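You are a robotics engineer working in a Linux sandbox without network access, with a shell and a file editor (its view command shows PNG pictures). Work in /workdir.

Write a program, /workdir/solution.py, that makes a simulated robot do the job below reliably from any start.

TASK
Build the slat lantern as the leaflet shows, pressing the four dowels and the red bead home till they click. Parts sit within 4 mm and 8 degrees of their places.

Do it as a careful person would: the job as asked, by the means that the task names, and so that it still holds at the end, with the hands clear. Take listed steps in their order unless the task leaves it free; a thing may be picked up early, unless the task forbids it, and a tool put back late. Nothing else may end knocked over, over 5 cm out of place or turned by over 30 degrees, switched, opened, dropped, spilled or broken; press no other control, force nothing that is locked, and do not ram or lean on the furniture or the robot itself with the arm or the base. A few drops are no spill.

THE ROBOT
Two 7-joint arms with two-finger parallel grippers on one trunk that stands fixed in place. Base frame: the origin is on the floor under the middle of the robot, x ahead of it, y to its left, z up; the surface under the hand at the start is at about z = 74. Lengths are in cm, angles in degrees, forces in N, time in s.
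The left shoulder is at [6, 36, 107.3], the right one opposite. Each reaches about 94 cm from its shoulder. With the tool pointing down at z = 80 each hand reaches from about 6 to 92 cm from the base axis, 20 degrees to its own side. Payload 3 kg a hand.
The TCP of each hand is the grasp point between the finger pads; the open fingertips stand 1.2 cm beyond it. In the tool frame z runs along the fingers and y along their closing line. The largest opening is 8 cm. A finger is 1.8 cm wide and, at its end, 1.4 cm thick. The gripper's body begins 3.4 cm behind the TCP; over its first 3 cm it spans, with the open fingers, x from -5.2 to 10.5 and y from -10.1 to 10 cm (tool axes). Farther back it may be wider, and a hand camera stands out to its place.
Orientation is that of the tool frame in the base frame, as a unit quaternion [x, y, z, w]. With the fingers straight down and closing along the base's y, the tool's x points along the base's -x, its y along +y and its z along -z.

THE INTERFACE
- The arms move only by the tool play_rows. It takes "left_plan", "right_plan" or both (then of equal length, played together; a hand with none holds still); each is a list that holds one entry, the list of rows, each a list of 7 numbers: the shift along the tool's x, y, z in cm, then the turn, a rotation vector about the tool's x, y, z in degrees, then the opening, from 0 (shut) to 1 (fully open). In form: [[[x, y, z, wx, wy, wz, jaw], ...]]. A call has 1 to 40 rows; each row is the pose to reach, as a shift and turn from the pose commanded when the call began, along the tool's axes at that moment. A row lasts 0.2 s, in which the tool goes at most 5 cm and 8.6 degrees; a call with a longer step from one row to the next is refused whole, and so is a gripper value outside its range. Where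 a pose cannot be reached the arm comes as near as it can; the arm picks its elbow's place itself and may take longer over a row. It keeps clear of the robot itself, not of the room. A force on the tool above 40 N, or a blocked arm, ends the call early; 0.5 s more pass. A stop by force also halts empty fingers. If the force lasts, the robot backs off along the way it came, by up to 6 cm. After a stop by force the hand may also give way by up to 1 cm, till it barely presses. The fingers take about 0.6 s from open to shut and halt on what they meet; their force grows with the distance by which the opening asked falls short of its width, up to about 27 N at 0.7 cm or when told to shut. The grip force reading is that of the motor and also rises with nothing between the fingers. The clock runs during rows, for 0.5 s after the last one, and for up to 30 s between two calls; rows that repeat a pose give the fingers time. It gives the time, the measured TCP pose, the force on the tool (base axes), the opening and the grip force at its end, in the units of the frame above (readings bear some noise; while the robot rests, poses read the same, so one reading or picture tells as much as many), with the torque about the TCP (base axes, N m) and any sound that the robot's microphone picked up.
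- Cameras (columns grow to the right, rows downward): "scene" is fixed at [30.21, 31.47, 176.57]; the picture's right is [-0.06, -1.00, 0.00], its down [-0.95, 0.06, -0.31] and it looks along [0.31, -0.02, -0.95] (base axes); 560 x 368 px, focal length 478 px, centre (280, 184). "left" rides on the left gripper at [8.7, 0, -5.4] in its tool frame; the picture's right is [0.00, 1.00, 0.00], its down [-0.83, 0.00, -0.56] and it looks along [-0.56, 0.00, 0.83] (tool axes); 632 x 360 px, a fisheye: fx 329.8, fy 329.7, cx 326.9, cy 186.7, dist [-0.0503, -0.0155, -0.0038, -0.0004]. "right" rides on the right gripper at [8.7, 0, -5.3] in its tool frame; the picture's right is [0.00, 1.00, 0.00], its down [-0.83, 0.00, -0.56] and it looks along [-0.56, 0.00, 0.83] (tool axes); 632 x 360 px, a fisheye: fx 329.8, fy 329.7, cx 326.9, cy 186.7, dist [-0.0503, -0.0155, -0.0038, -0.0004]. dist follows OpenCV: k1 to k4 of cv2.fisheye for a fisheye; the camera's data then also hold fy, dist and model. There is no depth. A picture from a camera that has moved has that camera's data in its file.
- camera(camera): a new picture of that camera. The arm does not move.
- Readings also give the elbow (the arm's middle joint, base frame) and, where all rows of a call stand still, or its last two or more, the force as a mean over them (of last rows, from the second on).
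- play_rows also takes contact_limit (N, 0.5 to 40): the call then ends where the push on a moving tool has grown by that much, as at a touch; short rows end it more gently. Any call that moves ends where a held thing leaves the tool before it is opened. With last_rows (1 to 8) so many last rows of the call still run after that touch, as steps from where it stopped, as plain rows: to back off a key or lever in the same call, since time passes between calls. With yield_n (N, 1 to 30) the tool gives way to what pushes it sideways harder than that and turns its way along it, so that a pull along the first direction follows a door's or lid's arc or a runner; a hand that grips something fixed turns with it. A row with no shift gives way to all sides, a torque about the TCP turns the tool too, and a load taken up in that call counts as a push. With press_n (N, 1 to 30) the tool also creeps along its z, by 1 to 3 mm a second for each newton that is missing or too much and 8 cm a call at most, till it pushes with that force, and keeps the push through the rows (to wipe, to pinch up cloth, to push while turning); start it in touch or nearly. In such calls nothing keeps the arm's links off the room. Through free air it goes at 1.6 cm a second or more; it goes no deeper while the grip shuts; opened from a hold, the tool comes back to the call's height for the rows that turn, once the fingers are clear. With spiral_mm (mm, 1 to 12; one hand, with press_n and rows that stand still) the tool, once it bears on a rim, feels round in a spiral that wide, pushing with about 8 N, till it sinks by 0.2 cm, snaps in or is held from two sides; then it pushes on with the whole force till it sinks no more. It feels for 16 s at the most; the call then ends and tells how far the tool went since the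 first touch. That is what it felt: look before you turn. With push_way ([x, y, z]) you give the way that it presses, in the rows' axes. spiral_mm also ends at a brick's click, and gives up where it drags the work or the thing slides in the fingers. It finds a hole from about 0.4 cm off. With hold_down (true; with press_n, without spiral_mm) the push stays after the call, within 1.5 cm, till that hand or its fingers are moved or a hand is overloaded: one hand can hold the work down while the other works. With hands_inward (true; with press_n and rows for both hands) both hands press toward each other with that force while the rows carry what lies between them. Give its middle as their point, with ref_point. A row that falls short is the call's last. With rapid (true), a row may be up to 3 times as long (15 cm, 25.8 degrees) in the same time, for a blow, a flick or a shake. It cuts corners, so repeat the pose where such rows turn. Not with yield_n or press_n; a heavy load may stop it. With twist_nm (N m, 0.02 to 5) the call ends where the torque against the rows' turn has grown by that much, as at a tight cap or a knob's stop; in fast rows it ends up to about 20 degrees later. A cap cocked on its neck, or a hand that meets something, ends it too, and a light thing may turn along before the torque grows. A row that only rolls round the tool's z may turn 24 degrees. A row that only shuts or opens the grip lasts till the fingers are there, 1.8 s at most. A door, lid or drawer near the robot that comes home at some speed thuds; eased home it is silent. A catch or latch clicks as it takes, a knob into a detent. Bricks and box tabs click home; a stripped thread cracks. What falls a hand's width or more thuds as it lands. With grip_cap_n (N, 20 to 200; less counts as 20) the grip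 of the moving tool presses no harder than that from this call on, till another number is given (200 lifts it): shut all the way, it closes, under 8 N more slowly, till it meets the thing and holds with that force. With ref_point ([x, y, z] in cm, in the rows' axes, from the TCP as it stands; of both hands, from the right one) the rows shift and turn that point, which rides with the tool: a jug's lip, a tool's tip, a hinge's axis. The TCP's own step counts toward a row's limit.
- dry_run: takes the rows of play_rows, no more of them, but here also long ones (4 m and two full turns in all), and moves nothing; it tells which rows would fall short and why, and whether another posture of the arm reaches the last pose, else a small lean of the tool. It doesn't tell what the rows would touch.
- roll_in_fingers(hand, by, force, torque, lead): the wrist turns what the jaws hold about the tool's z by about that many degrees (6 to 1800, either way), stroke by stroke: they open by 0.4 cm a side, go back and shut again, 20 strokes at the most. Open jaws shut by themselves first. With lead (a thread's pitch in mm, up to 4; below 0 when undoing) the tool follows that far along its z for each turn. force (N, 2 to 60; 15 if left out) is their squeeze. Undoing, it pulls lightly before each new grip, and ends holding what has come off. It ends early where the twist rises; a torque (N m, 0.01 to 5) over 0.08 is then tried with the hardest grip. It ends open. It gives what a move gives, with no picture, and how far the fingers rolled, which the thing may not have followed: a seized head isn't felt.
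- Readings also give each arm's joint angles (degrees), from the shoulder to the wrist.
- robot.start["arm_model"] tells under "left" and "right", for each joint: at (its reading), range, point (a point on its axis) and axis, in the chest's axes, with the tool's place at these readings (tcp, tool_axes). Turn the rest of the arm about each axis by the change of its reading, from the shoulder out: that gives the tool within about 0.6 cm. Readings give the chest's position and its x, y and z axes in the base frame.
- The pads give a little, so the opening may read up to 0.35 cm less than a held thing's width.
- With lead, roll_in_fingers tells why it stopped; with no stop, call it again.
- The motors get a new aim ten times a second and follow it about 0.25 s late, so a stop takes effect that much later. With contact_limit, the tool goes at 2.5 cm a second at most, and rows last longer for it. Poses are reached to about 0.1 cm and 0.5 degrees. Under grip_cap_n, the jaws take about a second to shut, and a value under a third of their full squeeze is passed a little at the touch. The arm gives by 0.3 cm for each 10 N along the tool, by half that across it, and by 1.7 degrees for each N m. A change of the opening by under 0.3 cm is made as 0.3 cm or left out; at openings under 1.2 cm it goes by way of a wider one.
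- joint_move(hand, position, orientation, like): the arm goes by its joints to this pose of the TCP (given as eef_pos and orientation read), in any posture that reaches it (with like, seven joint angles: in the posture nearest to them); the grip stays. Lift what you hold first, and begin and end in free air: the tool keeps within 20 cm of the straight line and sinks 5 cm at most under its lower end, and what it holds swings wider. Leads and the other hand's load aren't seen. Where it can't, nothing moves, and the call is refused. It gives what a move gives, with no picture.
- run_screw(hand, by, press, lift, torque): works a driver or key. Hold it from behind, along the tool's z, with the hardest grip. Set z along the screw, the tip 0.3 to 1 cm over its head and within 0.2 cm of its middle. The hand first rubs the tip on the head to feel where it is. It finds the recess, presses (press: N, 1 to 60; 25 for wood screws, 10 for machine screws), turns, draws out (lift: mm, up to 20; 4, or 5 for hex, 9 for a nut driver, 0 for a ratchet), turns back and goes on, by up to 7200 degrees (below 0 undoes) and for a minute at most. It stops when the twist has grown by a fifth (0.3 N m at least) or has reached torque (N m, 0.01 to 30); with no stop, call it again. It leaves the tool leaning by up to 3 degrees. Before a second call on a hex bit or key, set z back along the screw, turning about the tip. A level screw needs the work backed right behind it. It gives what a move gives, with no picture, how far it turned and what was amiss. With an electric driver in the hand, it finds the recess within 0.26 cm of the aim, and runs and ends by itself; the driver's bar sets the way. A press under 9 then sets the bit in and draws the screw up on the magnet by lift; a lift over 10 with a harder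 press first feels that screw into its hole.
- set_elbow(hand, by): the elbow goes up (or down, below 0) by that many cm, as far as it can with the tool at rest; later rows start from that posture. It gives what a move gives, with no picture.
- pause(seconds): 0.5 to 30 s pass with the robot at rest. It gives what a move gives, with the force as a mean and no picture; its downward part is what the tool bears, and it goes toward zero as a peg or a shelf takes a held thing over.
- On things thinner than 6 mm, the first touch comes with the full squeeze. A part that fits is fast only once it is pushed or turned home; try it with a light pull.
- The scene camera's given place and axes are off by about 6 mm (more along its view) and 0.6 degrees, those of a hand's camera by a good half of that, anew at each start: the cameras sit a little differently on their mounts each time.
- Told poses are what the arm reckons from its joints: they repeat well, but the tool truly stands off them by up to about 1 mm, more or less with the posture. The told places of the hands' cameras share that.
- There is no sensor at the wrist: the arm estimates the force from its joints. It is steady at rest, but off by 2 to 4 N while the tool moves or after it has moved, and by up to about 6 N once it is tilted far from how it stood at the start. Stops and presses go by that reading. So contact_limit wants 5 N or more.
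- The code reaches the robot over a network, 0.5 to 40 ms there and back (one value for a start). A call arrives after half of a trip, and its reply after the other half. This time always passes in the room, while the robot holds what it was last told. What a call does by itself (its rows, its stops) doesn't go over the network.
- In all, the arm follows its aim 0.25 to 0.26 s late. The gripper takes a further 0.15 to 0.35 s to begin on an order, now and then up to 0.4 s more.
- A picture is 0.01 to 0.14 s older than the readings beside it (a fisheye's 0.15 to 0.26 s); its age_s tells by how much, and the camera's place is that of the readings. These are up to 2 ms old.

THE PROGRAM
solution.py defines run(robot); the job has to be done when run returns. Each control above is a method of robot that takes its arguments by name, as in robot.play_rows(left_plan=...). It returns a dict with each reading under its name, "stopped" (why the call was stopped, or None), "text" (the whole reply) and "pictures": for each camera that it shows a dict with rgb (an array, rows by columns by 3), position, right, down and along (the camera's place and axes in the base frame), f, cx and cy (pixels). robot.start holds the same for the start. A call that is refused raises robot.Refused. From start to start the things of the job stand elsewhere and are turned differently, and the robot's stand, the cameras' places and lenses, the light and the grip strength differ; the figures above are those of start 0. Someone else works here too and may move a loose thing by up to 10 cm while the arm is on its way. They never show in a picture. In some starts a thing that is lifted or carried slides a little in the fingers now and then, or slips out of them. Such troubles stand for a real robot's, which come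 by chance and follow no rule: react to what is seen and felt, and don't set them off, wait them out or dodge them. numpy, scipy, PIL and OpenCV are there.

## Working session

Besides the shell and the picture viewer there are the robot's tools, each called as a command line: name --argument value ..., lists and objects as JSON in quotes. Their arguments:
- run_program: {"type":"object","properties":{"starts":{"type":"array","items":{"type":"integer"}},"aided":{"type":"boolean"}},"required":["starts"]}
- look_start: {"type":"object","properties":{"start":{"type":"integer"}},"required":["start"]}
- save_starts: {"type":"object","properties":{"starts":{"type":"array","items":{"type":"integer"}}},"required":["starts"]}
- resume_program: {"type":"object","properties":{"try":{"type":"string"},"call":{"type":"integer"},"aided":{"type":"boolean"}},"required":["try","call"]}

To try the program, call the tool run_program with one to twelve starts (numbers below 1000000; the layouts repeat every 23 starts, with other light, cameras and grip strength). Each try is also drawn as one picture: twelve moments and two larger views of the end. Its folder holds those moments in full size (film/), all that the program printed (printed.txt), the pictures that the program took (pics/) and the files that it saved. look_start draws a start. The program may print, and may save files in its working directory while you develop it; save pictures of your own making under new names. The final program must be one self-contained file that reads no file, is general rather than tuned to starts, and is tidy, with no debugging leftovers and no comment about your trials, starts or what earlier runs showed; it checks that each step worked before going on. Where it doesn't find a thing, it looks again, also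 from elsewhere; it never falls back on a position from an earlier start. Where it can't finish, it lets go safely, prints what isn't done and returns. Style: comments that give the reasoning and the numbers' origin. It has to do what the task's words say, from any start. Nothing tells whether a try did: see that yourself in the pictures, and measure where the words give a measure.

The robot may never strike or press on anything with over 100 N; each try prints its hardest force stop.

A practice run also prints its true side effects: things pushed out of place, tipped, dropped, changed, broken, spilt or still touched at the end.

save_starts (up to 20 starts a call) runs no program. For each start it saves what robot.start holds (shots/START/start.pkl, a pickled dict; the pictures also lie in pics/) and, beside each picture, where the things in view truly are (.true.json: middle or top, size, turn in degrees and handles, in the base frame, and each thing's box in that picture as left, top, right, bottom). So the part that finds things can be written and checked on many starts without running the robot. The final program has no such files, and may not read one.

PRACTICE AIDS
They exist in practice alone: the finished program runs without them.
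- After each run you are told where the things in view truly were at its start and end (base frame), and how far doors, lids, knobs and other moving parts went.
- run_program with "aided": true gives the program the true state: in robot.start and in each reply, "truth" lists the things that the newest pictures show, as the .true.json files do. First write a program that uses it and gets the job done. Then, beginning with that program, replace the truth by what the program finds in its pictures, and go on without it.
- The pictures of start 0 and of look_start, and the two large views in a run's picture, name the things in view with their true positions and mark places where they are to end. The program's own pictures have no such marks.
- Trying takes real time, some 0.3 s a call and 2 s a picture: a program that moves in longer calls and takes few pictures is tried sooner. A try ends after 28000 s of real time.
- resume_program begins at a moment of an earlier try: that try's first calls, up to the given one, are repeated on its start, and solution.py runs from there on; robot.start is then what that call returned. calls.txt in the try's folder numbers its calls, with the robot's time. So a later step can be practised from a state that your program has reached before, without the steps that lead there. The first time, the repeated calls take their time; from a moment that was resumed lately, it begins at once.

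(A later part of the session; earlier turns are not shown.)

```bash
cd /workdir && cat dev/parts/60_bench.py
```

```text
# ---------------------------------------------------------------------------------------------
# The bench: what lies where, and how the hands get about
# ---------------------------------------------------------------------------------------------
# Clearances. Things are known to about 0.15 cm, the room and the hand's own shape to about 0.4.
FINGER_ROOM, BODY_ROOM = 0.15, 0.55
TRAVEL_ROOMS = (2.0, 0.7, 0.35)  # in free moves the arm lags and cuts corners, so more is better
SLIDE = 1.1  # a load may slide this far down in the fingers and still be held
LOAD_ROOM = 0.6  # how high over things a load is carried, should it have slid down
TOUCH = 10.0  # a push that counts as a touch; the force reading is off by up to 6 N

# Where the hands look from, as seen from the table's near left corner: x, y, z, yaw, pitch. The
# yaws differ widely because only a turn about the vertical shows how a camera sits in its mount.
LOOKOUTS = {"left": [(6, -16, 23, 0, 0), (20, -14, 28, 0, -10), (18, -30, 21, -70, 0),
                     (16, -36, 20, 0, 0), (18, -42, 21, 55, 0), (8, -52, 25, -15, 0)],
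            "right": [(6, -64, 26, 0, 0), (24, -68, 28, 0, -5), (12, -50, 22, 55, 0),
                      (14, -58, 23, -30, 0)]}
KIT = ["base", "roof", "rack", "shade", "tea light", "bead"] + [c + " slat" for c in LAYERS] * 2


def at_height(arm, pose, z):
    return arm.drawn_in(Pose([*pose.pos[:2], z], pose.rot))


class Bench:
    def __init__(self, robot):
        self.robot = robot
        self.left, self.right = Arm(robot, "left"), Arm(robot, "right")
        self.room = None
        self.loose = []  # what stands on the table
        self.seated = []  # what sits in the rack or on the base
        self.failed = []  # the poses of grips that haven't worked

    def other(self, arm):
        return self.right if arm is self.left else self.left

    @property
    def things(self):
        return self.loose + self.seated

    def named(self, name):
        return [t for t in self.loose if t.name == name]

    def on(self, holder):
        return [t for t in self.seated if t.holder is holder]

    def riders(self, holder):
        """What shows, besides its outline, where a thing stands: the parts on it, and open holes."""
        parts = [t for t in self.on(holder) if t.kind in ("dowel", "slat", "roof")]
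        holes = places("dowel", parts) if holder.kind == "base" else []
        return parts + [Seated("hole", holder, place.lifted(DOWEL_SUNK)) for place in holes]

    def scene(self):
        """All that can hide something from a camera."""
        return [*self.things, self.room.leaflet, *(a.carried() for a in (self.left, self.right) if a.load)]

    # --- getting about ---
    def space(self, arm=None, without=(), also=()):
        """What is in the way; with an arm, the other arm too."""
        large, other = [*self.room.furniture, *also], arm and self.other(arm)
        if other:
            large += other.body() + ([other.carried()] if other.load else [])
        return Space([t for t in self.things if t not in without], large)

    @staticmethod
    def in_way(arm, space, pose, width=None, load=None, room=None, limbs=True):
        """The things that the arm comes too near to at a pose; room is the clearance for all of it."""
        found = space.touched(arm.finger_pair(pose, width), room or FINGER_ROOM)
        for body in (HAND.at(pose), *(arm.limbs(pose) if limbs else ())):
            found |= space.touched(body, room or BODY_ROOM)
        if load:
            found |= space.touched(load.at((pose @ load.pose).lifted(-SLIDE)), room or FINGER_ROOM)
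        return found

    def tracks(self, start, goal):
        """Tracks as seen from above: straight, with the turn first, or by a place with room to turn in."""
        yield [start, goal]
        yield [start, Pose(start.pos, goal.rot), goal]
        middle = self.room.corner.inward((start.pos + goal.pos) / 2)
        for x, y in ((middle[0], -18), (12, -18), (8, -26)):
            via = self.room.corner.outward([min(x, middle[0]), min(y, middle[1]), middle[2]])
            yield [start, Pose(via, start.rot), Pose(via, goal.rot), goal]

    def low_way(self, arm, track):
        """The track, just over whatever lies under it, so that a load can't fall far; and its cost."""
        space, level = Space(self.things, [self.room.table]), min(track[0].pos[2], track[-1].pos[2])
        poses = track[:1] + [p for a, b in zip(track, track[1:]) for p in arm.line(a, b, 1.5)]
        heights = [next((z for z in level + np.arange(0, 15, 0.5) if not self.in_way(
            arm, space, at_height(arm, p, z), load=arm.load, room=LOAD_ROOM, limbs=False)), level + 15) for p in poses]
        heights = ndimage.maximum_filter1d(heights, 3)
        bends = np.r_[True, np.abs(np.diff(heights, 2)) > 0.01, True]
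        way = [at_height(arm, p, z) for p, z, bend in zip(poses, heights, bends)
               if bend or any(p.close_to(corner) for corner in track)]
        return np.sum(heights - level + 2), [*way, track[-1]]

    def ways(self, arm, goal):
        """Ways to a goal, each with the room to be kept on it: low ones for a load, then ever higher ones."""
        tracks, top = list(self.tracks(arm.pose, goal)), max(arm.pose.pos[2], goal.pos[2])
        if arm.load and norm((goal.pos - arm.pose.pos)[:2]) > 3:
            for _, way in sorted((self.low_way(arm, t) for t in tracks), key=lambda low: low[0]):
                yield way, TRAVEL_ROOMS[-1]
        for room, rise, track in itertools.product(TRAVEL_ROOMS, (0, 3, 7, 12), tracks):
            yield [*(at_height(arm, p, top + rise) for p in track), goal], room

    def with_elbow(self, arm, space, way, then):
        """The way, with a swing of the elbow put in where the limbs need one; or None.

        then are the poses that follow on it. A swing is given by the joints' angles at its end.
        """
        def clear(joints, room):
            limbs = arm.limbs(arm.linkage.chain(joints)[0], joints)
            return not any(space.touched(limb, room) for limb in limbs)

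        def fits(joints):
            return arm.linkage.allows(joints) and abs(joints[2]) <= most and clear(joints, room)

        def run_through(joints, poses):
            """The joints at each of the poses, as far as they fit, and the most that the arm twists."""
            found, twist = [joints], 0
            for a, b in zip(poses, poses[1:]):
                for pose in arm.line(a, b, 2.5):
                    joints = arm.linkage.follow(joints, pose)
                    twist = max(twist, abs(joints[2]))
                    if not fits(joints):
                        return found, np.inf
                found.append(joints)
            return found, twist

        def can_swing(start, joints, pose):
            """The joints go straight to their new angles, and the hand strays meanwhile.

            With the wrist or the shoulder stretched out, the arm doesn't take the posture asked.
            """
            strayed, bent = arm.linkage.chain((start + joints) / 2)[0], joints[5] > 3 and abs(joints[1]) > 6
            return bent and fits(joints) and norm(strayed.pos - pose.pos) < 2.0 and not any(
                self.in_way(arm, space, p, load=arm.load, room=0.7, limbs=False) for p in (pose, strayed))

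        # An arm that is too near to something already, or too twisted, may only not get worse.
        room = next((r for r in (BODY_ROOM, 0, -1, -2) if clear(arm.joints, r)), -3)
        most, poses = max(TWIST_MOST, abs(arm.joints[2]) + 2), [arm.pose, *way, *then]
        plain, twist = run_through(arm.joints, poses)
        best = (twist - 12, way)  # a swing has to be worth it
        for i in sorted({0, 1, len(way) // 2, len(way) - 1, len(way)} & set(range(len(plain)))):
            for sense in (1, -1) if best[0] > TWIST_EASY else ():
                for joints in arm.linkage.swings(plain[i], sense):
                    if not can_swing(plain[i], joints, poses[i]):
                        break
                    if abs(joints[2]) < best[0] and (twist := run_through(joints, poses[i:])[1]) < best[0]:
                        best = (twist, [*way[:i], joints, *way[i:]])
        return best[1] if best[0] < np.inf else None

    def route(self, arm, goal, then=()):
        """A free way to a goal, or None."""
        if not arm.reaches(goal):
            return None
        space = self.space(arm)

        def too_near(pose, room):
            return self.in_way(arm, space, pose, load=arm.load, room=room, limbs=False)

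        def free(pose, room):
            found = too_near(pose, room)
            if arm.spare(pose) < -0.5 or not found <= near[room]:
                return False
            rising = norm((pose.pos - arm.pose.pos)[:2]) < 0.5 and pose.pos[2] >= arm.pose.pos[2]
            return not found or too_near(pose, 0.1) <= (touching if rising else set())

        # What the hand is near to at either end can't be given that much room on the way.
        near = {room: too_near(arm.pose, room) | too_near(goal, room) for room in TRAVEL_ROOMS}
        touching, failures = too_near(arm.pose, 0.1), 0
        for whole, room in self.ways(arm, goal):
            way = [b for a, b in zip([arm.pose] + whole, whole) if b is goal or not a.close_to(b)]
            if all(free(p, room) for a, b in zip([arm.pose] + way, way) for p in arm.line(a, b, 1.4)):
                way, failures = self.with_elbow(arm, space, way, then), failures + 1
                if way or failures > 12:
                    return way
        return None

    def go(self, arm, way):
        """Follows a way and comes to rest; gives the reason of a stop, or None."""
        if not way:
            return None
        for i, step in enumerate(way):
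            if not isinstance(step, Pose):
                return self.go(arm, way[:i]) or arm.take_posture(step) or self.go(arm, way[i + 1:])
        pace = 2.5 if arm.load else 3.5
        # Only on the way down could something that stands unseen be caught against the table.
        if way[-1].pos[2] < min([arm.pose, *way][-2].pos[2] - 1, TABLE + 15):
            return arm.move(*way[:-1], pace=pace) or arm.move(way[-1], pace=0.5, settle=2, contact_limit=TOUCH)
        return arm.move(*way, pace=pace, settle=2)

    def travel(self, arm, goal, then=()):
        """Takes a hand to a goal in free air, in a posture from which it can go on through then."""
        way = self.route(arm, goal, then)
        if way is None:
            self.park(self.other(arm))
            way = self.route(arm, goal, then) or self.route(arm, goal, then[:1])
        if way is None:
            raise Trouble(f"there is no free way for the {arm.side} hand")
        stopped = self.go(arm, way)
        trace("travel", arm.side, len(way), stopped, arm.pose.pos, arm.joints, arm.elbow)  # DEV
        if stopped:
            raise Trouble(f"the {arm.side} hand was stopped on its way ({stopped})")
        if not arm.pose.close_to(goal):
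            raise Trouble(f"the {arm.side} hand fell short of its goal")

    def park(self, arm):
        """Takes a hand out of the other one's way, to the front of its own shoulder."""
        way = None if arm.pose.close_to(arm.rest) else self.route(arm, arm.rest)
        if way:
            self.go(arm, way)

    # --- looking ---
    def look(self, arm):
        return View(arm.picture(), arm.camera, [arm.finger_pair(fat=0.15), *self.other(arm).body()])

    def tour(self):
        """Pictures of the whole table, from all lookouts that can be got to."""
        views = []
        for arm in (self.left, self.right):
            for x, y, z, yaw, pitch in LOOKOUTS[arm.side]:
                spot = arm.drawn_in(self.room.corner @ tool([x, y, z], yaw, pitch))
                if self.route(arm, spot):
                    self.travel(arm, spot)
                    views.append(self.look(arm))
                    views[-1].hands += [arm.carried()] if arm.load else []
            self.park(arm)
        return views

    def survey(self):
        """Finds the room and the kit, and calibrates the cameras on it."""
        # Nothing is known yet but that the hands start in free air, high over the table's front.
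        self.right.move(self.right.rest)
        for y, pitch in ((22, 8), (12, 15), (30, 15)):
            self.left.move(tool([56, y, TABLE + 31], 0, pitch), settle=2)
            first = self.look(self.left)
            self.room = find_room([first])
            if self.room:
                break
        else:
            raise Trouble("the leaflet isn't to be seen")
        views = [first] + self.tour()
        self.room = find_room(views) or self.room
        # Until the cameras are calibrated their views disagree, so each mark is sought in one alone.
        calibrate(views, find([n for n in KIT if is_mark(n)], views, self.room, count=1))
        self.room = find_room(views) or self.room
        self.loose = find(KIT, views, self.room)
        calibrate(views, self.loose)
        for thing in self.loose:
            fit(thing, best_views(thing, views, self.things), freedom_of(thing), self.things, (0.3,))
        for base in self.named("base"):
            base.pose = along_grain(base, views, self.things)
        for rack in self.named("rack"):
            self.seated += [Seated("dowel", rack, Pose([k * RACK_PITCH, 0, RACK_FLOOR]))
                            for k in (-1.5, -0.5, 0.5, 1.5)]

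    def missing(self):
        """The names of the parts of the kit whose places aren't known."""
        known = self.things + [arm.load for arm in (self.left, self.right) if arm.load]
        return list((Counter(KIT + ["dowel"] * 4) - Counter(t.name for t in known)).elements())

    def is_there(self, thing, views, reaches=(0.5, 0.25)):
        """Fits a thing, and what rides on it, to the best of the views; tells whether it is there."""
        before, seen_in = thing.pose, best_views(thing, views, self.loose)
        score = fit(thing, seen_in, freedom_of(thing), self.scene(), reaches, self.riders(thing))
        trace("refit", thing.name, score, thing.pose.pos - before.pos, wrap(thing.pose.yaw - before.yaw))  # DEV
        if score < enough(thing):
            thing.pose = before
        return score >= enough(thing)

    def seek_base(self, base, views):
        """Finds a base that has been shifted, by the uppermost flat part on it."""
        top = [base, *(t for t in self.on(base) if t.kind in ("slat", "roof"))][-1]
        before, place = base.pose, base.pose.inverse() @ top.pose
        guesses = Overview(views, self.room).guesses(top.name, [], place.pos[2])
        for pose in (g.pose @ t @ place.inverse() for g in guesses for t in turns_of(top)):
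            base.pose = standing(*pose.pos[:2], pose.yaw)
            if abs(wrap(pose.yaw - before.yaw)) <= 45 and self.is_there(base, views, (1.0, 0.5, 0.25)):
                return
        base.pose = before

    def resurvey(self):
        """Looks the whole table over again and seeks what is no longer where it was; gives the views."""
        views = self.tour()
        for thing in [t for t in self.loose if t.kind != "rack" and not self.is_there(t, views)]:
            trace("gone", thing.name, thing.pose.pos)  # DEV
            if thing.kind == "base":
                self.seek_base(thing, views)
            else:
                self.loose.remove(thing)
        for name in self.missing():
            found = find_anyhow(name, views, self.room, self.things)
            trace("missing", name, found and found.pose, found and found.pose.tilt)  # DEV
            self.loose += [found] if found else []
        return views
```

```bash
cd /workdir && cat dev/parts/70_grips.py dev/parts/75_plan.py
```

```text
# ---------------------------------------------------------------------------------------------
# Grips and places
# ---------------------------------------------------------------------------------------------
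# How high over a standing thing's foot the fingertips stay. They have to clear the ring (tea light),
# the plate (roof) and the knob (bead); shade and dowel are held at the top.
FLOORS = {"slat": 0.3, "light": 0.8, "shade": 4.2, "dowel": 7.6, "roof": 0.9, "bead": 0.45}
PRESSED = ("dowel", "bead")
PAD = 0.45  # the point of the pads, beyond the TCP, that is put on the thing's axis
HOVER = 6.5  # a hand looks from this high over its grip; a whole slat is in view from there
ACROSS = np.array([0.0, 1.0, 0.0])  # the closing line, in the tool frame

Grip = namedtuple("Grip", "cost pose opening pitch offset")


def width_of(load):
    """How wide a load is between the fingers."""
    if load.kind == "slat":
        return SLAT_WIDE if abs(load.pose.rot[1, 1]) > 0.7 else SLAT_HIGH
    return 2 * (KNOB_RADIUS if load.kind == "roof" else load.high[0])


def pinch(spot, yaw, pitch, lean=0.0, opening=0.0):
    """The tool's pose with the pads over a spot and the lowest corner of the fingertips level with it."""
    pose = tool(spot, yaw, pitch) @ Pose(rot=turn("x", lean))
    return pose.lifted(np.abs(pose.rot[2]) @ [0.9, opening / 2 + 1.4, TIP - PAD]) @ Pose([0, 0, -PAD])


def grip_spots(thing, bearing):
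    """Where the fingertips may go on a thing, by their offset from its middle; and the hand's yaws."""
    if thing.kind != "slat" and thing.pose.tilt < 8:
        return {0: thing.pose.outward(UP * FLOORS[thing.kind])}, bearing + np.arange(0, 360, 15)
    x, y, z = thing.pose.rot.T
    if thing.kind == "slat":
        along, across, depth = x, min(y, z, key=lambda face: abs(face[2])), SLAT_HIGH / 2 - FLOORS["slat"]
    else:
        along, across, depth = z, cross(UP, z), min(thing.high[0] - 0.18, 0.6)
    offsets = (0, -1, 1, -2, 2, -3, 3, -4, 4, -4.7, 4.7) if thing.kind in ("slat", "dowel") else (0,)
    return {d: thing.middle + d * along - depth * UP for d in offsets}, heading(across) + np.array([90, -90])


def grips(thing, arm, askew=False):
    """The ways in which an arm could reach and grip a thing, the plainest first.

    A pitch about the closing line adds reach and takes the hand away from what stands beside the
    thing; so does a grip off a slat's middle. In a tight corner the closing line may also be askew
    or lean, for the pads turn a slat square as they shut.
    """
    bearing, found = heading(thing.pose.pos - arm.shoulder), []
    spots, yaws = grip_spots(thing, bearing)
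    width = width_of(held(thing, tool(thing.middle, yaws[0])))
    slants = itertools.product((0, -15, 15, -30, 30, -40, 40), (0, -6, 6, -12, 12)) if askew else [(0, 0)]
    for (skew, lean), yaw, offset, pitch in itertools.product(slants, yaws, spots, (0, *range(-44, 45, 8))):
        slopes = np.abs(np.tan(np.radians([skew, lean])))
        span = width * np.hypot(1, slopes[0]) + slopes @ [1.8, 1.2]
        pose = pinch(spots[offset], yaw + skew, pitch, lean, span + 0.8)
        if arm.reaches(pose):
            cost = abs(pitch) / 12 + 0.8 * abs(offset) + abs(wrap(yaw - bearing)) / 70
            cost += abs(skew) / 10 + abs(lean) / 4 + max(0, 2 - arm.spare(pose)) / 2
            found += [Grip(cost + extra, pose, span + 2 * gap, pitch, offset)
                      for gap, extra in ([(0.4, 0)] if askew else [(0.75, 0), (0.4, 0.4), (0.25, 1.5)])]
    return sorted(found, key=lambda grip: grip.cost)


# A push on a slat: a spot on its side and a direction, in its own frame, and the longest stroke.
# Pushed in the middle it goes straight; pushed near an end it turns, by 25 degrees at the most.
Push = namedtuple("Push", "spot way longest")
HOOK_DEEP, HOOK_GAP = 0.7, 0.3  # how far under the top the fingertips go, and how far behind the side


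def pushes(slat):
    half_long, half_wide, top = slat.high
    kinds = ((0, 0, 12), (0, -25, 12), (0, 25, 12), (-4.5, 0, 3.5), (4.5, 0, 3.5))
    across = [Push(np.array([x, -side * half_wide, top]), side * turn("z", swerve)[:, 1], longest)
              for x, swerve, longest in kinds for side in (1, -1)]
    return across + [Push(np.array([-side * half_long, 0, top]), np.array([side, 0, 0]), 12) for side in (1, -1)]


def pushed(slat, push, length):
    """The slat after a stroke. With even friction it turns about a point 2.8 beyond its middle."""
    x = push.spot[0]
    if not 0 < abs(x) < slat.high[0]:
        return slat.at(slat.pose @ Pose(push.way * length))
    pivot = np.array([-2.8 * np.sign(x), 0, 0])
    angle = np.degrees(np.arctan(push.way[1] * length / (x - pivot[0])))
    return slat.at(slat.pose @ Pose(pivot, turn("z", angle)) @ Pose(-pivot))


def hooks(slat, arm, push):
    """The ways to put the shut fingertips just behind the spot of a push, the plainest first.

    The hand is 20 cm wide along its closing line but thin across it, so that it gets behind a slat
    that lies too near to the wall to be gripped.
    """
    edges = np.array(list(itertools.product((-0.9, 0.9), (-1.4, 1.4), np.linspace(-1, TIP, 23))))
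    inward = slat.pose.rot @ np.round(push.way)
    found = []
    for yaw, pitch in itertools.product(range(0, 360, 15), range(-40, 41, 8)):
        hand = tool((0, 0, 0), heading(inward) + yaw, pitch)
        points = hand.outward(edges)
        lowest = points[:, 2].min()
        points = points[points[:, 2] <= lowest + HOOK_DEEP + 0.05]
        ahead = points @ inward
        bearing = points[ahead > ahead.max() - 0.02].mean(0)  # a corner, or the middle of a face
        pose = hand.shifted(slat.pose.outward(push.spot) - HOOK_GAP * inward - [*bearing[:2], lowest + HOOK_DEEP])
        if arm.reaches(pose):
            cost = abs(pitch) / 12 + (yaw % 90 > 0) * 3 + abs(wrap(heading(inward) + yaw)) / 140
            found.append(Grip(cost, pose, 0.0, pitch, yaw))
    return sorted(found, key=lambda grip: grip.cost)


def held(thing, pose, width=None):
    """The thing in the frame of the tool that grips it: the pads turn it square and draw it to their middle.

    A round thing's y axis is laid along the closing line. The width, if given, tells by which faces
    a slat is held.
    """
    own = pose.inverse() @ thing.pose
    x, y, z = own.rot.T
    if thing.kind == "slat":
        flat = abs(y[1]) > abs(z[1]) if width is None else width > (SLAT_WIDE + SLAT_HIGH) / 2 - 0.06
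        face = y if flat else z
    else:
        face = unit(ACROSS - z * z[1])
    own = Pose([0, 0, PAD], from_vector(swing(face * np.sign(face[1]), ACROSS))) @ own.shifted([0, 0, -PAD])
    own = own.shifted(-ACROSS * own.outward(thing.centre)[1])
    if thing.is_round:
        own = frame(own.pos, own.rot[:, 2], cross(ACROSS, own.rot[:, 2]))
    # Of these two only the lower part is looked for: their tops lie in the hand's shadow.
    foot = {"light": [(0, LIGHT_RADIUS - 0.1), (0.1, LIGHT_RADIUS)], "bead": BEAD_FOOT}.get(thing.kind)
    if foot:
        radius, high = foot[-1][1], {"light": LIGHT_HIGH, "bead": BEAD_HIGH}[thing.kind]
        lower = Round(foot + [(high / 2, radius)], LOOKS[thing.name][0])
        return Thing(thing.name, own, [lower, post(radius, high / 2, high)])
    return Thing(thing.name, own)


def approach(pose):
    """The way to a grip, along the fingers; the thing is in the middle of the picture all along it."""
    return [pose @ Pose([0, 0, -HOVER * share]) for share in (1, 0.6, 0.3, 0)]


def lift_off(thing, pose):
    """Where the hand rises to from a grip: straight up, a dowel till it is out of its hole."""
    return pose.lifted(2.8 if thing.kind == "dowel" else 1.0)


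def places(name, done):
    """Where the next part of this name may go, in the base's frame; done lists the parts there."""
    kind, top = name.split()[-1], BASE_HIGH
    if kind == "dowel":
        spots = [standing(x, y, 0, top - DOWEL_SUNK) for x in (-HOLE, HOLE) for y in (-HOLE, HOLE)]
    elif kind == "slat":
        # The lowest pair lies along the base's grain, each further one across the one before.
        layer = LAYERS.index(name.split()[0])
        spots = [standing(0, 0, 90 * layer, top + layer * SLAT_HIGH) @ Pose([0, y, 0]) for y in (-HOLE, HOLE)]
    else:
        top += {"roof": len(LAYERS) * SLAT_HIGH, "bead": len(LAYERS) * SLAT_HIGH + KNOB_TOP}.get(kind, 0)
        spots = [standing(0, 0, 0, top)]
    return [s for s in spots if not any(t.name == name and norm(t.place.pos - s.pos) < 3 for t in done)]


DOWEL_TOP = BASE_HIGH - DOWEL_SUNK + DOWEL_LONG


def entry(name):
    """How high over the base's foot a part is when it begins to engage, and when it is let go.

    A slat is let go on the dowels as soon as the inner finger comes to the shade's rim.
    """
    kind, seat = name.split()[-1], places(name, [])[0].pos[2]
    if kind == "slat":
        return DOWEL_TOP, BASE_HIGH + SHADE_HIGH
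    return {"light": BASE_HIGH + RING_HIGH, "shade": BASE_HIGH + FLAME_TOP, "dowel": BASE_HIGH,
            "roof": DOWEL_TOP, "bead": seat + PIN_TOP - KNOB_TOP}[kind], seat


def upright(pose):
    """The pose, stood straight by the shortest turn."""
    return Pose(pose.pos, from_vector(swing(pose.rot[:, 2], UP)) @ pose.rot)
# ---------------------------------------------------------------------------------------------
# Planning
# ---------------------------------------------------------------------------------------------
# A way to get at a thing. Its action is to "build" it in (the goal is a place on the base), to "shift"
# it (to a pose on the table) or to "push" it (by a stroke); blockers have to be moved first.
Option = namedtuple("Option", "cost arm thing action grip goal blockers")


class Planner(Bench):
    """Chooses grips, places and what to move first."""

    @property
    def base(self):
        return self.named("base")[0]

    def lantern(self):
        """The room that the finished lantern takes."""
        return Thing("lantern", self.base.pose, [block(SLAT_LONG, SLAT_LONG, DOWEL_TOP)])

    def is_fresh(self, grip):
        """Whether a grip is unlike those that have failed."""
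        return not any(norm(grip.pose.pos - pose.pos) < 0.8 and norm(to_vector(pose.rot.T @ grip.pose.rot)) < 10
                       for pose in self.failed)

    def movable(self, things):
        return all(t in self.loose and t.kind in GRIPS for t in things)

    def blockers(self, arm, space, poses, width):
        """The parts in the way of these poses, or None if something is that can't be moved."""
        found = set()
        for pose in poses:
            found |= self.in_way(arm, space, pose, width)
            if arm.spare(pose) < -0.5 or not self.movable(found):
                return None
        return found

    def best_place(self, arm, load, room=None):
        """The place on the lantern, turned as suits the hand, where a load can go; or None."""
        space, (engage, release) = self.space(), entry(load.name)
        opening = GRIPS[load.kind][0] + 0.8
        # The far places come first, so that the hand never has to lean over what it has built.
        spots = sorted(places(load.name, self.on(self.base)),
                       key=lambda s: -norm(self.base.pose.outward(s.pos) - arm.shoulder))
        for spot in spots:
            ends = [(spot @ t, self.base.pose @ spot @ t @ load.pose.inverse()) for t in turns_of(load)]
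            for place, end in sorted(ends, key=lambda e: abs(arm.roll(e[1]) + ROLL_MIDDLE)):
                poses = [end.lifted(z - place.pos[2]) for z in (release, engage + 1.5)]
                if all(arm.reaches(p) and not self.in_way(arm, space, p, opening, room=room) for p in poses):
                    return place
        return None

    def spots(self, thing):
        """Poses on the table where a thing would be easy for the left hand to take, the best first.

        Best are those in the middle of the front, with room for a finger all round.
        """
        space = self.space(without=[thing], also=[self.lantern()])
        parts, found = Space([t for t in self.things if t is not thing], []), []
        yaws = (0,) if thing.is_round else (0, 90)
        for x, y, yaw in itertools.product(np.arange(3, 30, 1.5), np.arange(-69, -8, 1.5), yaws):
            laid = thing.at(self.room.corner @ standing(x, y, yaw, 0))
            if self.room.on_table(laid.pose.outward(laid.bounds), 0.6).all() and not parts.touched(laid, 1.2):
                cost = abs(x - 10) + abs(y + 40) / 2 + yaw / 12 + 30 * len(parts.touched(laid, 2.4))
                found.append((cost + 100 * (norm(laid.pose.pos - thing.pose.pos) < 6), laid))
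        for _, laid in sorted(found, key=lambda f: f[0]):
            if any(self.blockers(self.left, space, approach(g.pose), g.opening) == set()
                   for g in grips(laid, self.left)[:18] if g.cost < 3):
                yield laid.pose

    def free_spot(self, arm, load, spots):
        """The first of the spots, turned as suits the hand, where it can put the load down; or None."""
        other, opening = self.other(arm), GRIPS[load.kind][0] + 0.8
        space = self.space(also=[HAND.at(other.rest), *other.limbs(other.rest)])
        for spot in spots:
            ends = [(spot @ t, spot @ t @ load.pose.inverse()) for t in turns_of(load)]
            for pose, end in sorted(ends, key=lambda e: abs(arm.roll(e[1]) + ROLL_MIDDLE)):
                poses = approach(end)[::-1] + [end.lifted(3)]
                if all(arm.reaches(p) and not self.in_way(arm, space, p, opening) for p in poses):
                    return pose
        return None

    def grip_options(self, thing, arm, action):
        """The options by a grip, up to the first that nothing is in the way of."""
        space, ends, tried, spots = self.space(), {}, [], None
        for grip in grips(thing, arm):
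            if not self.is_fresh(grip) or action == "build" and (abs(grip.offset) > 2 or grip.cost > 7):
                continue
            poses = approach(grip.pose)[::-1] + [lift_off(thing, grip.pose)]
            blockers = self.blockers(arm, space, poses, grip.opening)
            if blockers is None or thing in blockers or any(b <= blockers for b in tried):
                continue
            load = held(thing, grip.pose)
            key = (grip.pitch, round(load.pose.pos[0], 1))
            if action == "shift" and spots is None:
                spots = list(itertools.islice(self.spots(thing), 40))
            if key not in ends:
                ends[key] = self.best_place(arm, load) if action == "build" else self.free_spot(arm, load, spots)
            if ends[key]:
                tried.append(blockers)
                yield Option(grip.cost + 5 * (action != "build"), arm, thing, action, grip, ends[key], blockers)
                if not blockers:
                    return

    def strokes(self, slat, arm, push):
        """The lengths of a push that take a slat to where it can be gripped, each with the parts in its way."""
        rest, swept, tried = self.space(without=[slat], also=[self.lantern()]), set(), []
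        for length in np.arange(1.5, push.longest + 0.1, 1):
            end = pushed(slat, push, length)
            swept |= rest.touched(end, 0.4) - {self.room.table}
            if not self.movable(swept) or not self.room.on_table(end.pose.outward(0.7 * end.bounds)).all():
                return
            # A slat may not go quite as reckoned, so a grip has to be free a little earlier, too.
            earlier = pushed(slat, push, length - 0.6).pose @ end.pose.inverse()
            for grip in [g for g in grips(end, arm) if g.cost < 7 and g.opening > SLAT_WIDE + 0.6][:80]:
                poses = [grip.pose, earlier @ grip.pose, approach(grip.pose)[0]]
                blockers = self.blockers(arm, rest, poses, grip.opening)
                if blockers is not None and not any(b <= swept | blockers for b in tried):
                    tried.append(swept | blockers)
                    yield length, swept | blockers
            if any(b <= swept for b in tried):
                return

    def push_options(self, slat, arm):
        """The options by pushing, up to the first that nothing is in the way of."""
        space, rest = self.space(), self.space(without=[slat])
        for push in pushes(slat):
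            way = slat.pose.rot @ push.way
            checked = ((hook, self.blockers(arm, space, approach(hook.pose)[::-1], 0))
                       for hook in hooks(slat, arm, push) if self.is_fresh(hook))
            starts = list(itertools.islice((c for c in checked if c[1] is not None and slat not in c[1]), 20))
            for length, in_front in self.strokes(slat, arm, push) if starts else ():
                for hook, above in starts:
                    poses = [hook.pose.shifted(way * d) for d in np.arange(length + HOOK_GAP, 0, -1.5)]
                    along = self.blockers(arm, rest, poses + approach(poses[0])[:-1], 0)
                    if along is not None and all(arm.reaches(p) for p in poses):
                        yield Option(5 + hook.cost + length / 4, arm, slat, "push", hook, (push, length),
                                     in_front | above | along)
                        if not in_front | above | along:
                            return
                        if above | along <= in_front:
                            break

    def options(self, things, build):
        """The options for some things, the best first. The plain ones spare the search for others."""
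        arms = (self.left, self.right)
        loose = [t for t in things if t in self.loose]
        searches = [
            (o for t in things if build for o in self.grip_options(t, self.left, "build")),
            (o for t in things if t not in loose for o in self.grip_options(t, self.right, "build")),
            (o for t in loose for o in self.grip_options(t, self.left, "shift")),
            (o for t in loose for o in self.grip_options(t, self.right, "shift")),
            (o for t in loose if t.kind == "slat" for arm in arms for o in self.push_options(t, arm))]
        found = []
        for search in searches:
            found += search
            if any(not o.blockers for o in found):
                break
        return sorted(found, key=lambda o: o.cost + 8 * len(o.blockers))

    def first_move(self, things, build, waiting=frozenset(), known=None):
        """What to do first in order to get at one of the things, or None.

        waiting are the things that wait for these to be moved; known keeps the options found.
        """
        known = {} if known is None else known
        key = (tuple(things), build)
        if key not in known:
            known[key] = self.options(things, build)
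        for option in known[key]:
            if not option.blockers:
                return option
            if option.blockers & waiting or len(waiting) >= 3:
                continue
            moves = [self.first_move([b], False, waiting | {option.thing}, known) for b in option.blockers]
            if all(moves):
                return min(moves, key=lambda move: move.cost)
        return None

    def hemmed_in(self, thing):
        """Whether a part lies so near to the base that the growing lantern would bar every grip."""
        if norm(thing.pose.pos - self.base.pose.pos) > 20 or thing.kind not in ("slat", "roof", "bead"):
            return False
        space = self.space(without=self.seated, also=[self.lantern()])
        return all(self.blockers(self.left, space, approach(g.pose), g.opening) is None
                   for g in grips(thing, self.left) if g.cost < 5)
```

```bash
cd /workdir && cat dev/parts/80_hands.py dev/parts/85_seating.py dev/parts/90_job.py
```

```text
# ---------------------------------------------------------------------------------------------
# Handling parts
# ---------------------------------------------------------------------------------------------
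def holds(arm, load):
    """Whether the opening is that of the load; the pads give by up to 0.35."""
    return -0.5 < arm.width - GRIPS[load.kind][0] < 0.25


class Handler(Planner):
    """Picks parts up, pushes them and puts them down."""

    def refit(self, thing, view, reaches=(0.8, 0.4, 0.2)):
        """Fits a standing thing, and what stands out on it, to a new picture; tells if it is there."""
        before = thing.pose
        score = fit(thing, [view], freedom_of(thing), self.scene(), reaches, self.riders(thing))
        trace("refit", thing.name, score, thing.pose.pos - before.pos, wrap(thing.pose.yaw - before.yaw))  # DEV
        if score < FOUND:
            thing.pose = before
        return score >= FOUND

    def reach_for(self, arm, thing, pose, then=(), short=0.0):
        """Looks at a thing from above a grip, and goes down to that grip, or to a little short of it.

        then are the poses that are to follow, for which the elbow is set beforehand.
        """
        own = thing.pose.inverse() @ pose
        self.failed.append(pose)  # till it has worked
        self.travel(arm, approach(pose)[0], [pose, *then])
        view = self.look(arm)
        found = self.refit(getattr(thing, "holder", thing), view)
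        snap("over " + thing.name, [view], [thing])  # DEV
        if not found:
            self.failed.pop()
            raise Trouble(f"the {thing.name} isn't where it was")
        way = [*approach(thing.pose @ own)[:2], thing.pose @ own @ Pose([0, 0, -short])]
        stopped = arm.move(*way[1:], pace=0.5, settle=1, contact_limit=TOUCH)
        trace("down", stopped, arm.pose.pos - way[-1].pos, arm.force, arm.joints)  # DEV
        if not arm.pose.close_to(way[-1]):
            arm.move(way[0])
            raise Trouble(f"the fingers met something on their way to the {thing.name}")
        self.failed.pop()

    @staticmethod
    def lower(arm, goal, pace=0.25, limit=7.0):
        """Goes down gently till it touches; gives how far short of the goal it ended."""
        stopped = arm.move(goal, pace=pace, contact_limit=limit)
        trace("lower", stopped, arm.pose.pos - goal.pos, arm.force, arm.width)  # DEV
        return arm.pose.pos[2] - goal.pos[2]

    @staticmethod
    def draw_back(arm):
        arm.move(arm.drawn_in(approach(arm.pose)[0]), pace=2, settle=2)

    def pick(self, arm, thing, grip, bound):
        """Grips and lifts a thing; bound is the pose that the thing is bound for."""
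        arm.set_fingers(grip.opening)
        self.reach_for(arm, thing, grip.pose, [bound @ held(thing, grip.pose).pose.inverse()])
        load = held(thing, arm.pose)
        load.pose.pos[1] = 0.0  # the fingers draw it to their middle
        arm.set_fingers(0, grip_cap_n=20 if thing.kind == "shade" else 200)
        trace("gripped", thing.name, arm.width, arm.force, load.pose)  # DEV
        if not holds(arm, load):
            self.failed.append(grip.pose)
            self.let_go(arm, grip.opening)
            raise Trouble(f"the fingers missed the {thing.name}")
        (self.loose if thing in self.loose else self.seated).remove(thing)
        arm.load, arm.source = load, thing
        stopped = arm.move(lift_off(thing, arm.pose), pace=1.2)
        trace("lifted", stopped, arm.width, arm.force)  # DEV
        self.check_grip(arm)

    @staticmethod
    def check_grip(arm):
        if not holds(arm, arm.load):
            raise Trouble(f"the {arm.load.name} has slipped out of the fingers")

    def let_go(self, arm, opening):
        arm.load = None
        arm.set_fingers(opening)
        self.draw_back(arm)

    def see_load(self, arm, views):
        """Finds how the load sits in the fingers. The pads leave it free in their own plane only."""
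        self.check_grip(arm)
        load = arm.carried()
        freedom = {"slat": (1, 0.1, 1, 0.6, 8, 0.6), "roof": (1, 0.1, 1, 0.6, 8, 3),
                   "bead": (0.3, 0.1, 0.3, 0, 0.5, 0)}.get(load.kind, (1, 0.1, 1, 0.6, 8, 0))
        score = fit(load, views, freedom, self.things, (1.0, 0.5, 0.25, 0.15))
        trace("load", load.name, score, arm.carried().pose.inverse() @ load.pose)  # DEV
        if score < 0.3:
            snap("noload", views, [arm.carried()])  # DEV
            raise Trouble(f"the {load.name} isn't seen as it should sit in the fingers")
        arm.load = load.at(arm.pose.inverse() @ load.pose)

    def put_down(self, arm, thing):
        """Stands the load where thing is: on the table, or back in the rack."""
        def end():
            turns = [thing.pose @ t @ arm.load.pose.inverse() for t in turns_of(thing)]
            return min(turns, key=lambda pose: norm(to_vector(pose.rot.T @ planned.rot)))

        planned = thing.pose @ arm.load.pose.inverse()
        self.travel(arm, lift_off(thing, planned).lifted(0.5), [planned])
        view = self.look(arm)
        self.see_load(arm, [view])
        snap("put " + arm.load.name, [view], [arm.carried(), thing])  # DEV
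        arm.move(lift_off(thing, end()), pace=1)
        if self.lower(arm, end().lifted(-0.4)) > 1.0:
            arm.move(lift_off(thing, end()), pace=1)
            raise Trouble(f"something is in the way of the {thing.name}")
        self.check_grip(arm)
        (self.seated if isinstance(thing, Seated) else self.loose).append(thing)
        self.let_go(arm, GRIPS[thing.kind][0] + 0.8)
        if not self.refit(getattr(thing, "holder", thing), self.look(arm)):
            raise Trouble(f"the {thing.name} hasn't stayed where it was put")

    def push(self, arm, slat, hook, push, length):
        """Pushes a slat along the table with the shut fingertips."""
        def stroke():
            return slat.pose.rot @ push.way

        arm.set_fingers(0)
        self.reach_for(arm, slat, hook.pose, [hook.pose.shifted(stroke() * length)])
        start = arm.pose
        stopped = arm.move(start.shifted(stroke() * (length + HOOK_GAP)), pace=0.5, settle=1, contact_limit=TOUCH)
        gone = (arm.pose.pos - start.pos) @ stroke() - HOOK_GAP
        trace("pushed", stopped, length, gone, arm.force)  # DEV
        arm.move(arm.pose.shifted(-HOOK_GAP * stroke()))
        slat.pose = pushed(slat, push, max(gone, 0)).pose
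        self.draw_back(arm)
        self.failed.append(hook.pose)  # should the slat not have followed, it is tried in another way
        view = self.look(arm)
        found = self.refit(slat, view, (1.6, 0.8, 0.4, 0.2))
        snap("pushed", [view], [slat])  # DEV
        if not found:
            raise Trouble(f"the {slat.name} hasn't gone where it was pushed")
# ---------------------------------------------------------------------------------------------
# Putting parts on the lantern
# ---------------------------------------------------------------------------------------------
# Where a part doesn't go in as aimed, it is tried again a little to each side.
FEELS = [(0, 0, 0), (0, 0, 0), (0.2, 0, 0), (-0.2, 0, 0), (0, 0.2, 0), (0, -0.2, 0)]
GIVE, HARDEST = 0.06, 37.0  # far out, the arm gives by this much for each N; it stops by itself at 40 N


class Fitter(Handler):
    """Lines parts up with the lantern, lowers them into their places and presses them home."""

    def face(self, arm, target, bearings):
        """Puts a hand where it sees a point from the side, along one of the bearings; tells if it could."""
        for bearing, far, high in itertools.product(bearings, (24, 29, 19), (9.5, 14)):
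            spot = tool(target + UP * high - far * turn("z", bearing)[:, 0], bearing, 14)
            if self.route(arm, spot):
                if not arm.load:
                    arm.set_fingers(8)
                self.travel(arm, spot)
                return True
        return False

    def post_witness(self, arm):
        """Has the other hand look along the closing line, to see what the hand's own camera can't.

        The bead hardly stands out of the fingers, so it is seen from a slant.
        """
        witness, bearing = self.other(arm), heading(arm.pose.rot[:, 1])
        bearing += 180 * (np.sin(np.radians(bearing)) * witness.sign > 0)
        swerves = (-40, 40, -55, 55, -25, 25) if arm.load.kind == "bead" else (0, -20, 20, -35, 35)
        return self.face(witness, arm.carried().middle, bearing + np.array(swerves))

    def see_lantern(self, arm, witnessed):
        """Finds the lantern in the hand's view and the witness's; gives these views.

        The witness's view is tied to the lantern, so that the errors of both cameras drop out. Close
        up, much of the outline is wood against wood, so that less of it has to be found.
        """
        views = [self.look(arm), self.look(self.other(arm)).detach()] if witnessed else [self.look(arm)]
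        base, before = self.base, self.base.pose
        score = fit(base, views, (0.3, 0.3, 0, 0, 0, 2), self.scene(), (0.6, 0.3, 0.2), self.riders(base),
                    [view.camera for view in views[1:]])
        trace("lantern", score, base.pose.pos - before.pos, wrap(base.pose.yaw - before.yaw), views[-1].camera.mount if witnessed else "")  # DEV
        if score < 0.33:
            snap("nobase", views, [self.base, *self.on(self.base)])  # DEV
            base.pose = before
            raise Trouble("the base isn't where it was")
        return views

    def see_both(self, arm, witnessed):
        """Finds the lantern and the load. Both are seen in one picture, and so alike in error."""
        views = self.see_lantern(arm, witnessed)
        if arm.load.kind == "bead":
            self.sits_right(next(t for t in self.seated if t.kind == "roof"), views)
        self.see_load(arm, views)
        snap("aim " + arm.load.name, views, [arm.carried(), self.base, *self.on(self.base)])  # DEV

    def as_built(self, thing, place):
        """A place, shifted and turned to suit what the part goes on: the dowels' tops, or the roof's pin."""
        if thing.kind == "bead":
            roof = next(t for t in self.seated if t.kind == "roof")
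            return Pose(roof.place.outward([0, 0, KNOB_TOP]), place.rot)
        if thing.kind not in ("slat", "roof"):
            return place
        tops = place.inward([t.place.outward(UP * DOWEL_LONG) for t in self.on(self.base) if t.kind == "dowel"])
        tops = tops[np.abs(tops[:, 1]) < thing.high[1]] * [1, 1, 0]
        holes = np.round(tops / HOLE) * HOLE
        return place @ Pose(tops.mean(0), turn("z", np.degrees(cross(holes, tops)[:, 2].sum() / (holes ** 2).sum())))

    def over(self, arm, place, height):
        """The tool's pose that holds the load over a place on the base, with its foot at a height."""
        lined_up = self.base.pose @ self.as_built(arm.load, place)
        return lined_up.lifted(height - place.pos[2]) @ arm.load.pose.inverse()

    def aim(self, arm, place, witnessed):
        """Lines the load up just over its place."""
        for _ in range(4):
            self.see_both(arm, witnessed)
            goal = self.over(arm, place, entry(arm.load.name)[0] + 0.8)
            trace("aim", goal.pos - arm.pose.pos, to_vector(goal.rot @ arm.pose.rot.T), arm.joints)  # DEV
            if arm.pose.close_to(goal):
                return
            self.travel(arm, goal)
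        raise Trouble(f"the {arm.load.name} can't be lined up")

    @staticmethod
    def press(arm, end):
        """Presses straight down toward the tool's pose end, till it clicks, and eases off again.

        A part stays as it stands at the click, and the arm gives sideways under the load. So it goes
        by short steps, each of which also takes the tool back onto the line.
        """
        asked = arm.pose
        while not arm.clicked and arm.force[2] < HARDEST - 2 and min(arm.pose.pos[2], asked.pos[2] + 3) > end.pos[2] - 0.5:
            step = Pose([*end.pos[:2], arm.pose.pos[2] - min(0.25, GIVE * (HARDEST - arm.force[2]))], end.rot)
            asked = asked @ arm.pose.inverse() @ step
            stopped = arm.play([step] * 2)
            trace("press", stopped, arm.clicked, arm.pose.pos - end.pos, to_vector(arm.pose.rot @ end.rot.T), arm.force, arm.width)  # DEV
            if stopped:
                return
        arm.play([arm.pose @ asked.inverse() @ arm.pose] * 2)
        trace("eased", arm.pose.pos - end.pos, arm.force)  # DEV

    def insert(self, arm, place, feel, witnessed):
        """Lowers the load into its place, aiming off by feel; tells whether it went in."""
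        kind, (engage, release) = arm.load.kind, entry(arm.load.name)

        def at(height):
            return self.over(arm, place, height).shifted(feel)

        def short():
            return arm.pose.pos[2] - at(release).pos[2]

        arm.clicked = False
        arm.move(at(engage + 0.6), pace=0.5, contact_limit=TOUCH)
        self.lower(arm, at(release if kind == "slat" else release - 0.3))
        self.check_grip(arm)
        if kind in ("light", "shade"):
            # Their seats have as little as 0.1 cm of play, so they may come to bear on the rim.
            if 0.2 < short() < engage - release + 0.4:
                arm.play([arm.pose] * 8, press_n=10, spiral_mm=3, push_way=(-arm.pose.rot[2]).tolist())
                trace("spiral", short(), arm.force)  # DEV
            return short() < 0.3
        if kind in PRESSED:
            if short() > engage - release - 0.1:
                return False
            self.press(arm, self.over(arm, place, release))
            if arm.clicked:
                return True
        elif short() > 0.45:
            return False
        # The part may have given way in the fingers instead, so a picture has to confirm it.
        self.see_both(arm, witnessed)
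        foot = place.inverse() @ self.base.pose.inverse() @ arm.carried().pose
        trace("in", foot, foot.tilt)  # DEV
        deepest = engage - 0.3 if kind in PRESSED else release + 0.6
        return norm(foot.pos[:2]) < 0.7 and place.pos[2] + foot.pos[2] < deepest

    def seat(self, arm):
        """Puts the load in its place on the lantern, and sees that it sits there."""
        name, kind = arm.load.name, arm.load.kind
        place = self.best_place(arm, arm.load) or self.best_place(arm, arm.load, room=0.1)
        if place is None:
            raise Trouble(f"the {name} can't be put in as it is held")
        self.travel(arm, self.over(arm, place, entry(name)[0] + 0.8), [self.over(arm, place, entry(name)[1])])
        witnessed = kind in PRESSED and self.post_witness(arm)
        for feel in FEELS:
            self.aim(arm, place, witnessed)
            start = arm.pose
            if self.insert(arm, place, feel, witnessed):
                break
            arm.move(start, pace=1, settle=2)
        else:
            raise Trouble(f"the {name} doesn't go in")
        part = Seated(name, self.base, place)
        part.home = arm.clicked or kind not in PRESSED
        self.seated.append(part)
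        self.let_go(arm, GRIPS[kind][0] + 0.8)
        self.check_seat(arm, part, witnessed)

    def sits_right(self, part, views):
        """Whether a part is seen in its place; notes how it sits there.

        Parts have about 0.15 cm of play. A dowel may lean, and a push fit may stand proud.
        """
        twin, others = Thing(part.name, part.pose), [t for t in self.scene() if t is not part]
        rise = 0 if part.home else 0.8
        freedom = {"dowel": (0.1, 0.1, rise, 1.5, 1.5, 0), "bead": (0.1, 0.1, rise, 0, 0, 0),
                   "slat": (0.15, 0.15, 0.15, 0, 0, 1), "roof": (0.15, 0.15, 0.15, 0.5, 0.5, 1)}
        score = fit(twin, views, freedom.get(part.kind, (0.1, 0.1, 0, 0, 0, 0)), others, (0.5, 0.3, 0.2))
        off = twin.middle - part.middle
        trace("sits", part.name, score, off, self.base.pose.inverse() @ twin.pose, "top", self.base.pose.inward(twin.pose.outward(UP * twin.high[2])))  # DEV
        snap("sits " + part.name, views, [twin])  # DEV
        if score < FOUND or norm(off[:2]) > 0.4 or abs(off[2]) > 0.3 + rise:
            return False
        if part.kind in freedom:
            part.pose = twin.pose
        return True

    def check_seat(self, arm, part, witnessed):
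        """Looks at a part that has been let go: from above and, in doubt, from the side."""
        if self.sits_right(part, self.see_lantern(arm, witnessed)) or part.kind in PRESSED and part.home:
            return
        if self.face(arm, part.middle, heading(part.middle - arm.shoulder) + np.array([0, -20, 20])):
            if self.sits_right(part, self.see_lantern(arm, False)):
                return
        self.seated.remove(part)
        raise Trouble(f"the {part.name} isn't seen in its place")

    def press_home(self, part):
        """Presses a dowel or the bead on its top with the shut fingertips, till it clicks."""
        arm = self.left
        place = self.as_built(part, min(places(part.name, []), key=lambda p: norm(p.pos - part.place.pos)))
        top, home = (pose.outward([0, 0, part.high[2] + TIP]) for pose in (part.pose, self.base.pose @ place))
        space, bearing = self.space(arm, without=[part]), heading(top - arm.shoulder)
        yaws = [yaw for yaw in sorted(range(0, 360, 15), key=lambda yaw: abs(wrap(yaw - bearing)))
                if arm.reaches(tool(top, yaw)) and not self.in_way(arm, space, tool(home, yaw), 0.0)]
        if not yaws:
            raise Trouble(f"the top of the {part.name} can't be reached")
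        arm.set_fingers(0)
        own = self.base.pose.inverse() @ tool(home, yaws[0])
        self.reach_for(arm, part, tool(top, yaws[0]), short=1.2)
        arm.clicked = False
        self.lower(arm, arm.pose.lifted(-2.5))
        self.press(arm, self.base.pose @ own)
        # One that bears the hardest push at its full depth has clicked unheard.
        part.home = arm.clicked or abs(arm.pose.pos[2] - home[2]) < 0.15
        self.draw_back(arm)
        if not part.home:
            raise Trouble(f"the {part.name} doesn't click")
        part.place = place
        arm.set_fingers(4)
        self.check_seat(arm, part, False)
# ---------------------------------------------------------------------------------------------
# The job
# ---------------------------------------------------------------------------------------------
STEPS = ("tea light", "shade", "dowel", *(colour + " slat" for colour in LAYERS), "roof", "bead")
MOST_MOVES, MOST_TROUBLES = 90, 14


class Builder(Fitter):
    """Works through the leaflet, and takes stock anew whenever something has gone amiss."""

    def open_steps(self):
        done = [t for t in self.seated if t.holder.name == "base" and t.home]
        return [name for name in STEPS if places(name, done)]

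    def next_option(self, name):
        # What the lantern would hem in is taken away while there is still room over the base.
        hemmed = [t for t in self.loose if name == "shade" and self.hemmed_in(t)]
        parts = [t for t in self.things if t.name == name and t not in self.on(self.base)]
        if not parts:
            raise Trouble(f"no {name} is to be found")
        # The farthest dowel takes the most slanting grip, which suits the farthest hole.
        first = sorted(parts, key=lambda t: -norm(t.pose.pos - self.left.shoulder))[:name == "dowel"]
        option = self.first_move(hemmed, False) or self.first_move(first, True) or self.first_move(parts, True)
        if not option:
            self.failed.clear()
            raise Trouble(f"there is no way to get at the {name}")
        return option

    def advance(self, name):
        """Makes one move toward putting in a part of this name."""
        keep(self)  # DEV
        for part in self.on(self.base):
            if not part.home:
                return self.press_home(part)
        for arm in (self.left, self.right):
            if arm.load:
                return self.seat(arm)
        _, arm, thing, action, grip, goal, _ = self.next_option(name)
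        trace("=====", name, ":", action, thing.name, arm.side, thing.pose.pos, grip.pitch, grip.offset, grip.opening, goal)  # DEV
        self.park(self.other(arm))
        if action == "push":
            self.push(arm, thing, grip, *goal)
        elif action == "shift":
            self.pick(arm, thing, grip, goal.lifted(2))
            self.put_down(arm, Thing(thing.name, goal))
        else:
            self.pick(arm, thing, grip, (self.base.pose @ goal).lifted(entry(name)[0] + 0.8 - goal.pos[2]))
            self.seat(arm)

    def set_aside(self, arm):
        """Gets rid of a load: a dowel goes back into the rack, any other part to a free spot."""
        if isinstance(arm.source, Seated):
            return self.put_down(arm, arm.source)
        spots = itertools.chain([arm.source.pose], self.spots(arm.carried()))
        spot = self.free_spot(arm, arm.load, spots)
        if spot is None:
            raise Trouble(f"there is no room to put the {arm.load.name} down")
        self.put_down(arm, Thing(arm.load.name, spot))

    def recover(self):
        """Frees the hands and takes stock."""
        for arm in (self.left, self.right):
            if arm.load and not holds(arm, arm.load):
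                self.let_go(arm, 4)
        views = self.resurvey()
        for arm in (self.left, self.right):
            if arm.load and arm.load.kind != "dowel":
                self.set_aside(arm)
        # A part that is nowhere on the table may have fallen into its place.
        for name in self.open_steps()[:1]:
            for place in places(name, self.on(self.base)) if name in self.missing() else ():
                part = Seated(name, self.base, place)
                part.home = part.kind not in PRESSED
                if self.sits_right(part, best_views(part, views, [self.room.leaflet], 3)):
                    self.seated.append(part)

    def build(self):
        troubles, amiss = 0, False
        for _ in range(MOST_MOVES):
            try:
                if amiss:
                    self.recover()
                amiss = False
                if not self.open_steps():
                    return
                self.advance(self.open_steps()[0])
            except Trouble as trouble:
                print(trouble)
                trace("TROUBLE", trouble)  # DEV
                troubles, amiss = troubles + 1, True
                if troubles > DEV_TROUBLES:  # DEV
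                    return  # DEV
                if troubles > MOST_TROUBLES:
                    return


def run(robot):
    robot = Spy(robot)  # DEV
    builder = Builder(robot)
    builder.survey = lambda survey=builder.survey: resumed(builder) or survey()  # DEV
    builder.survey()
    builder.build()
    for arm in (builder.left, builder.right):
        builder.park(arm)
    print("open:", builder.open_steps())
```

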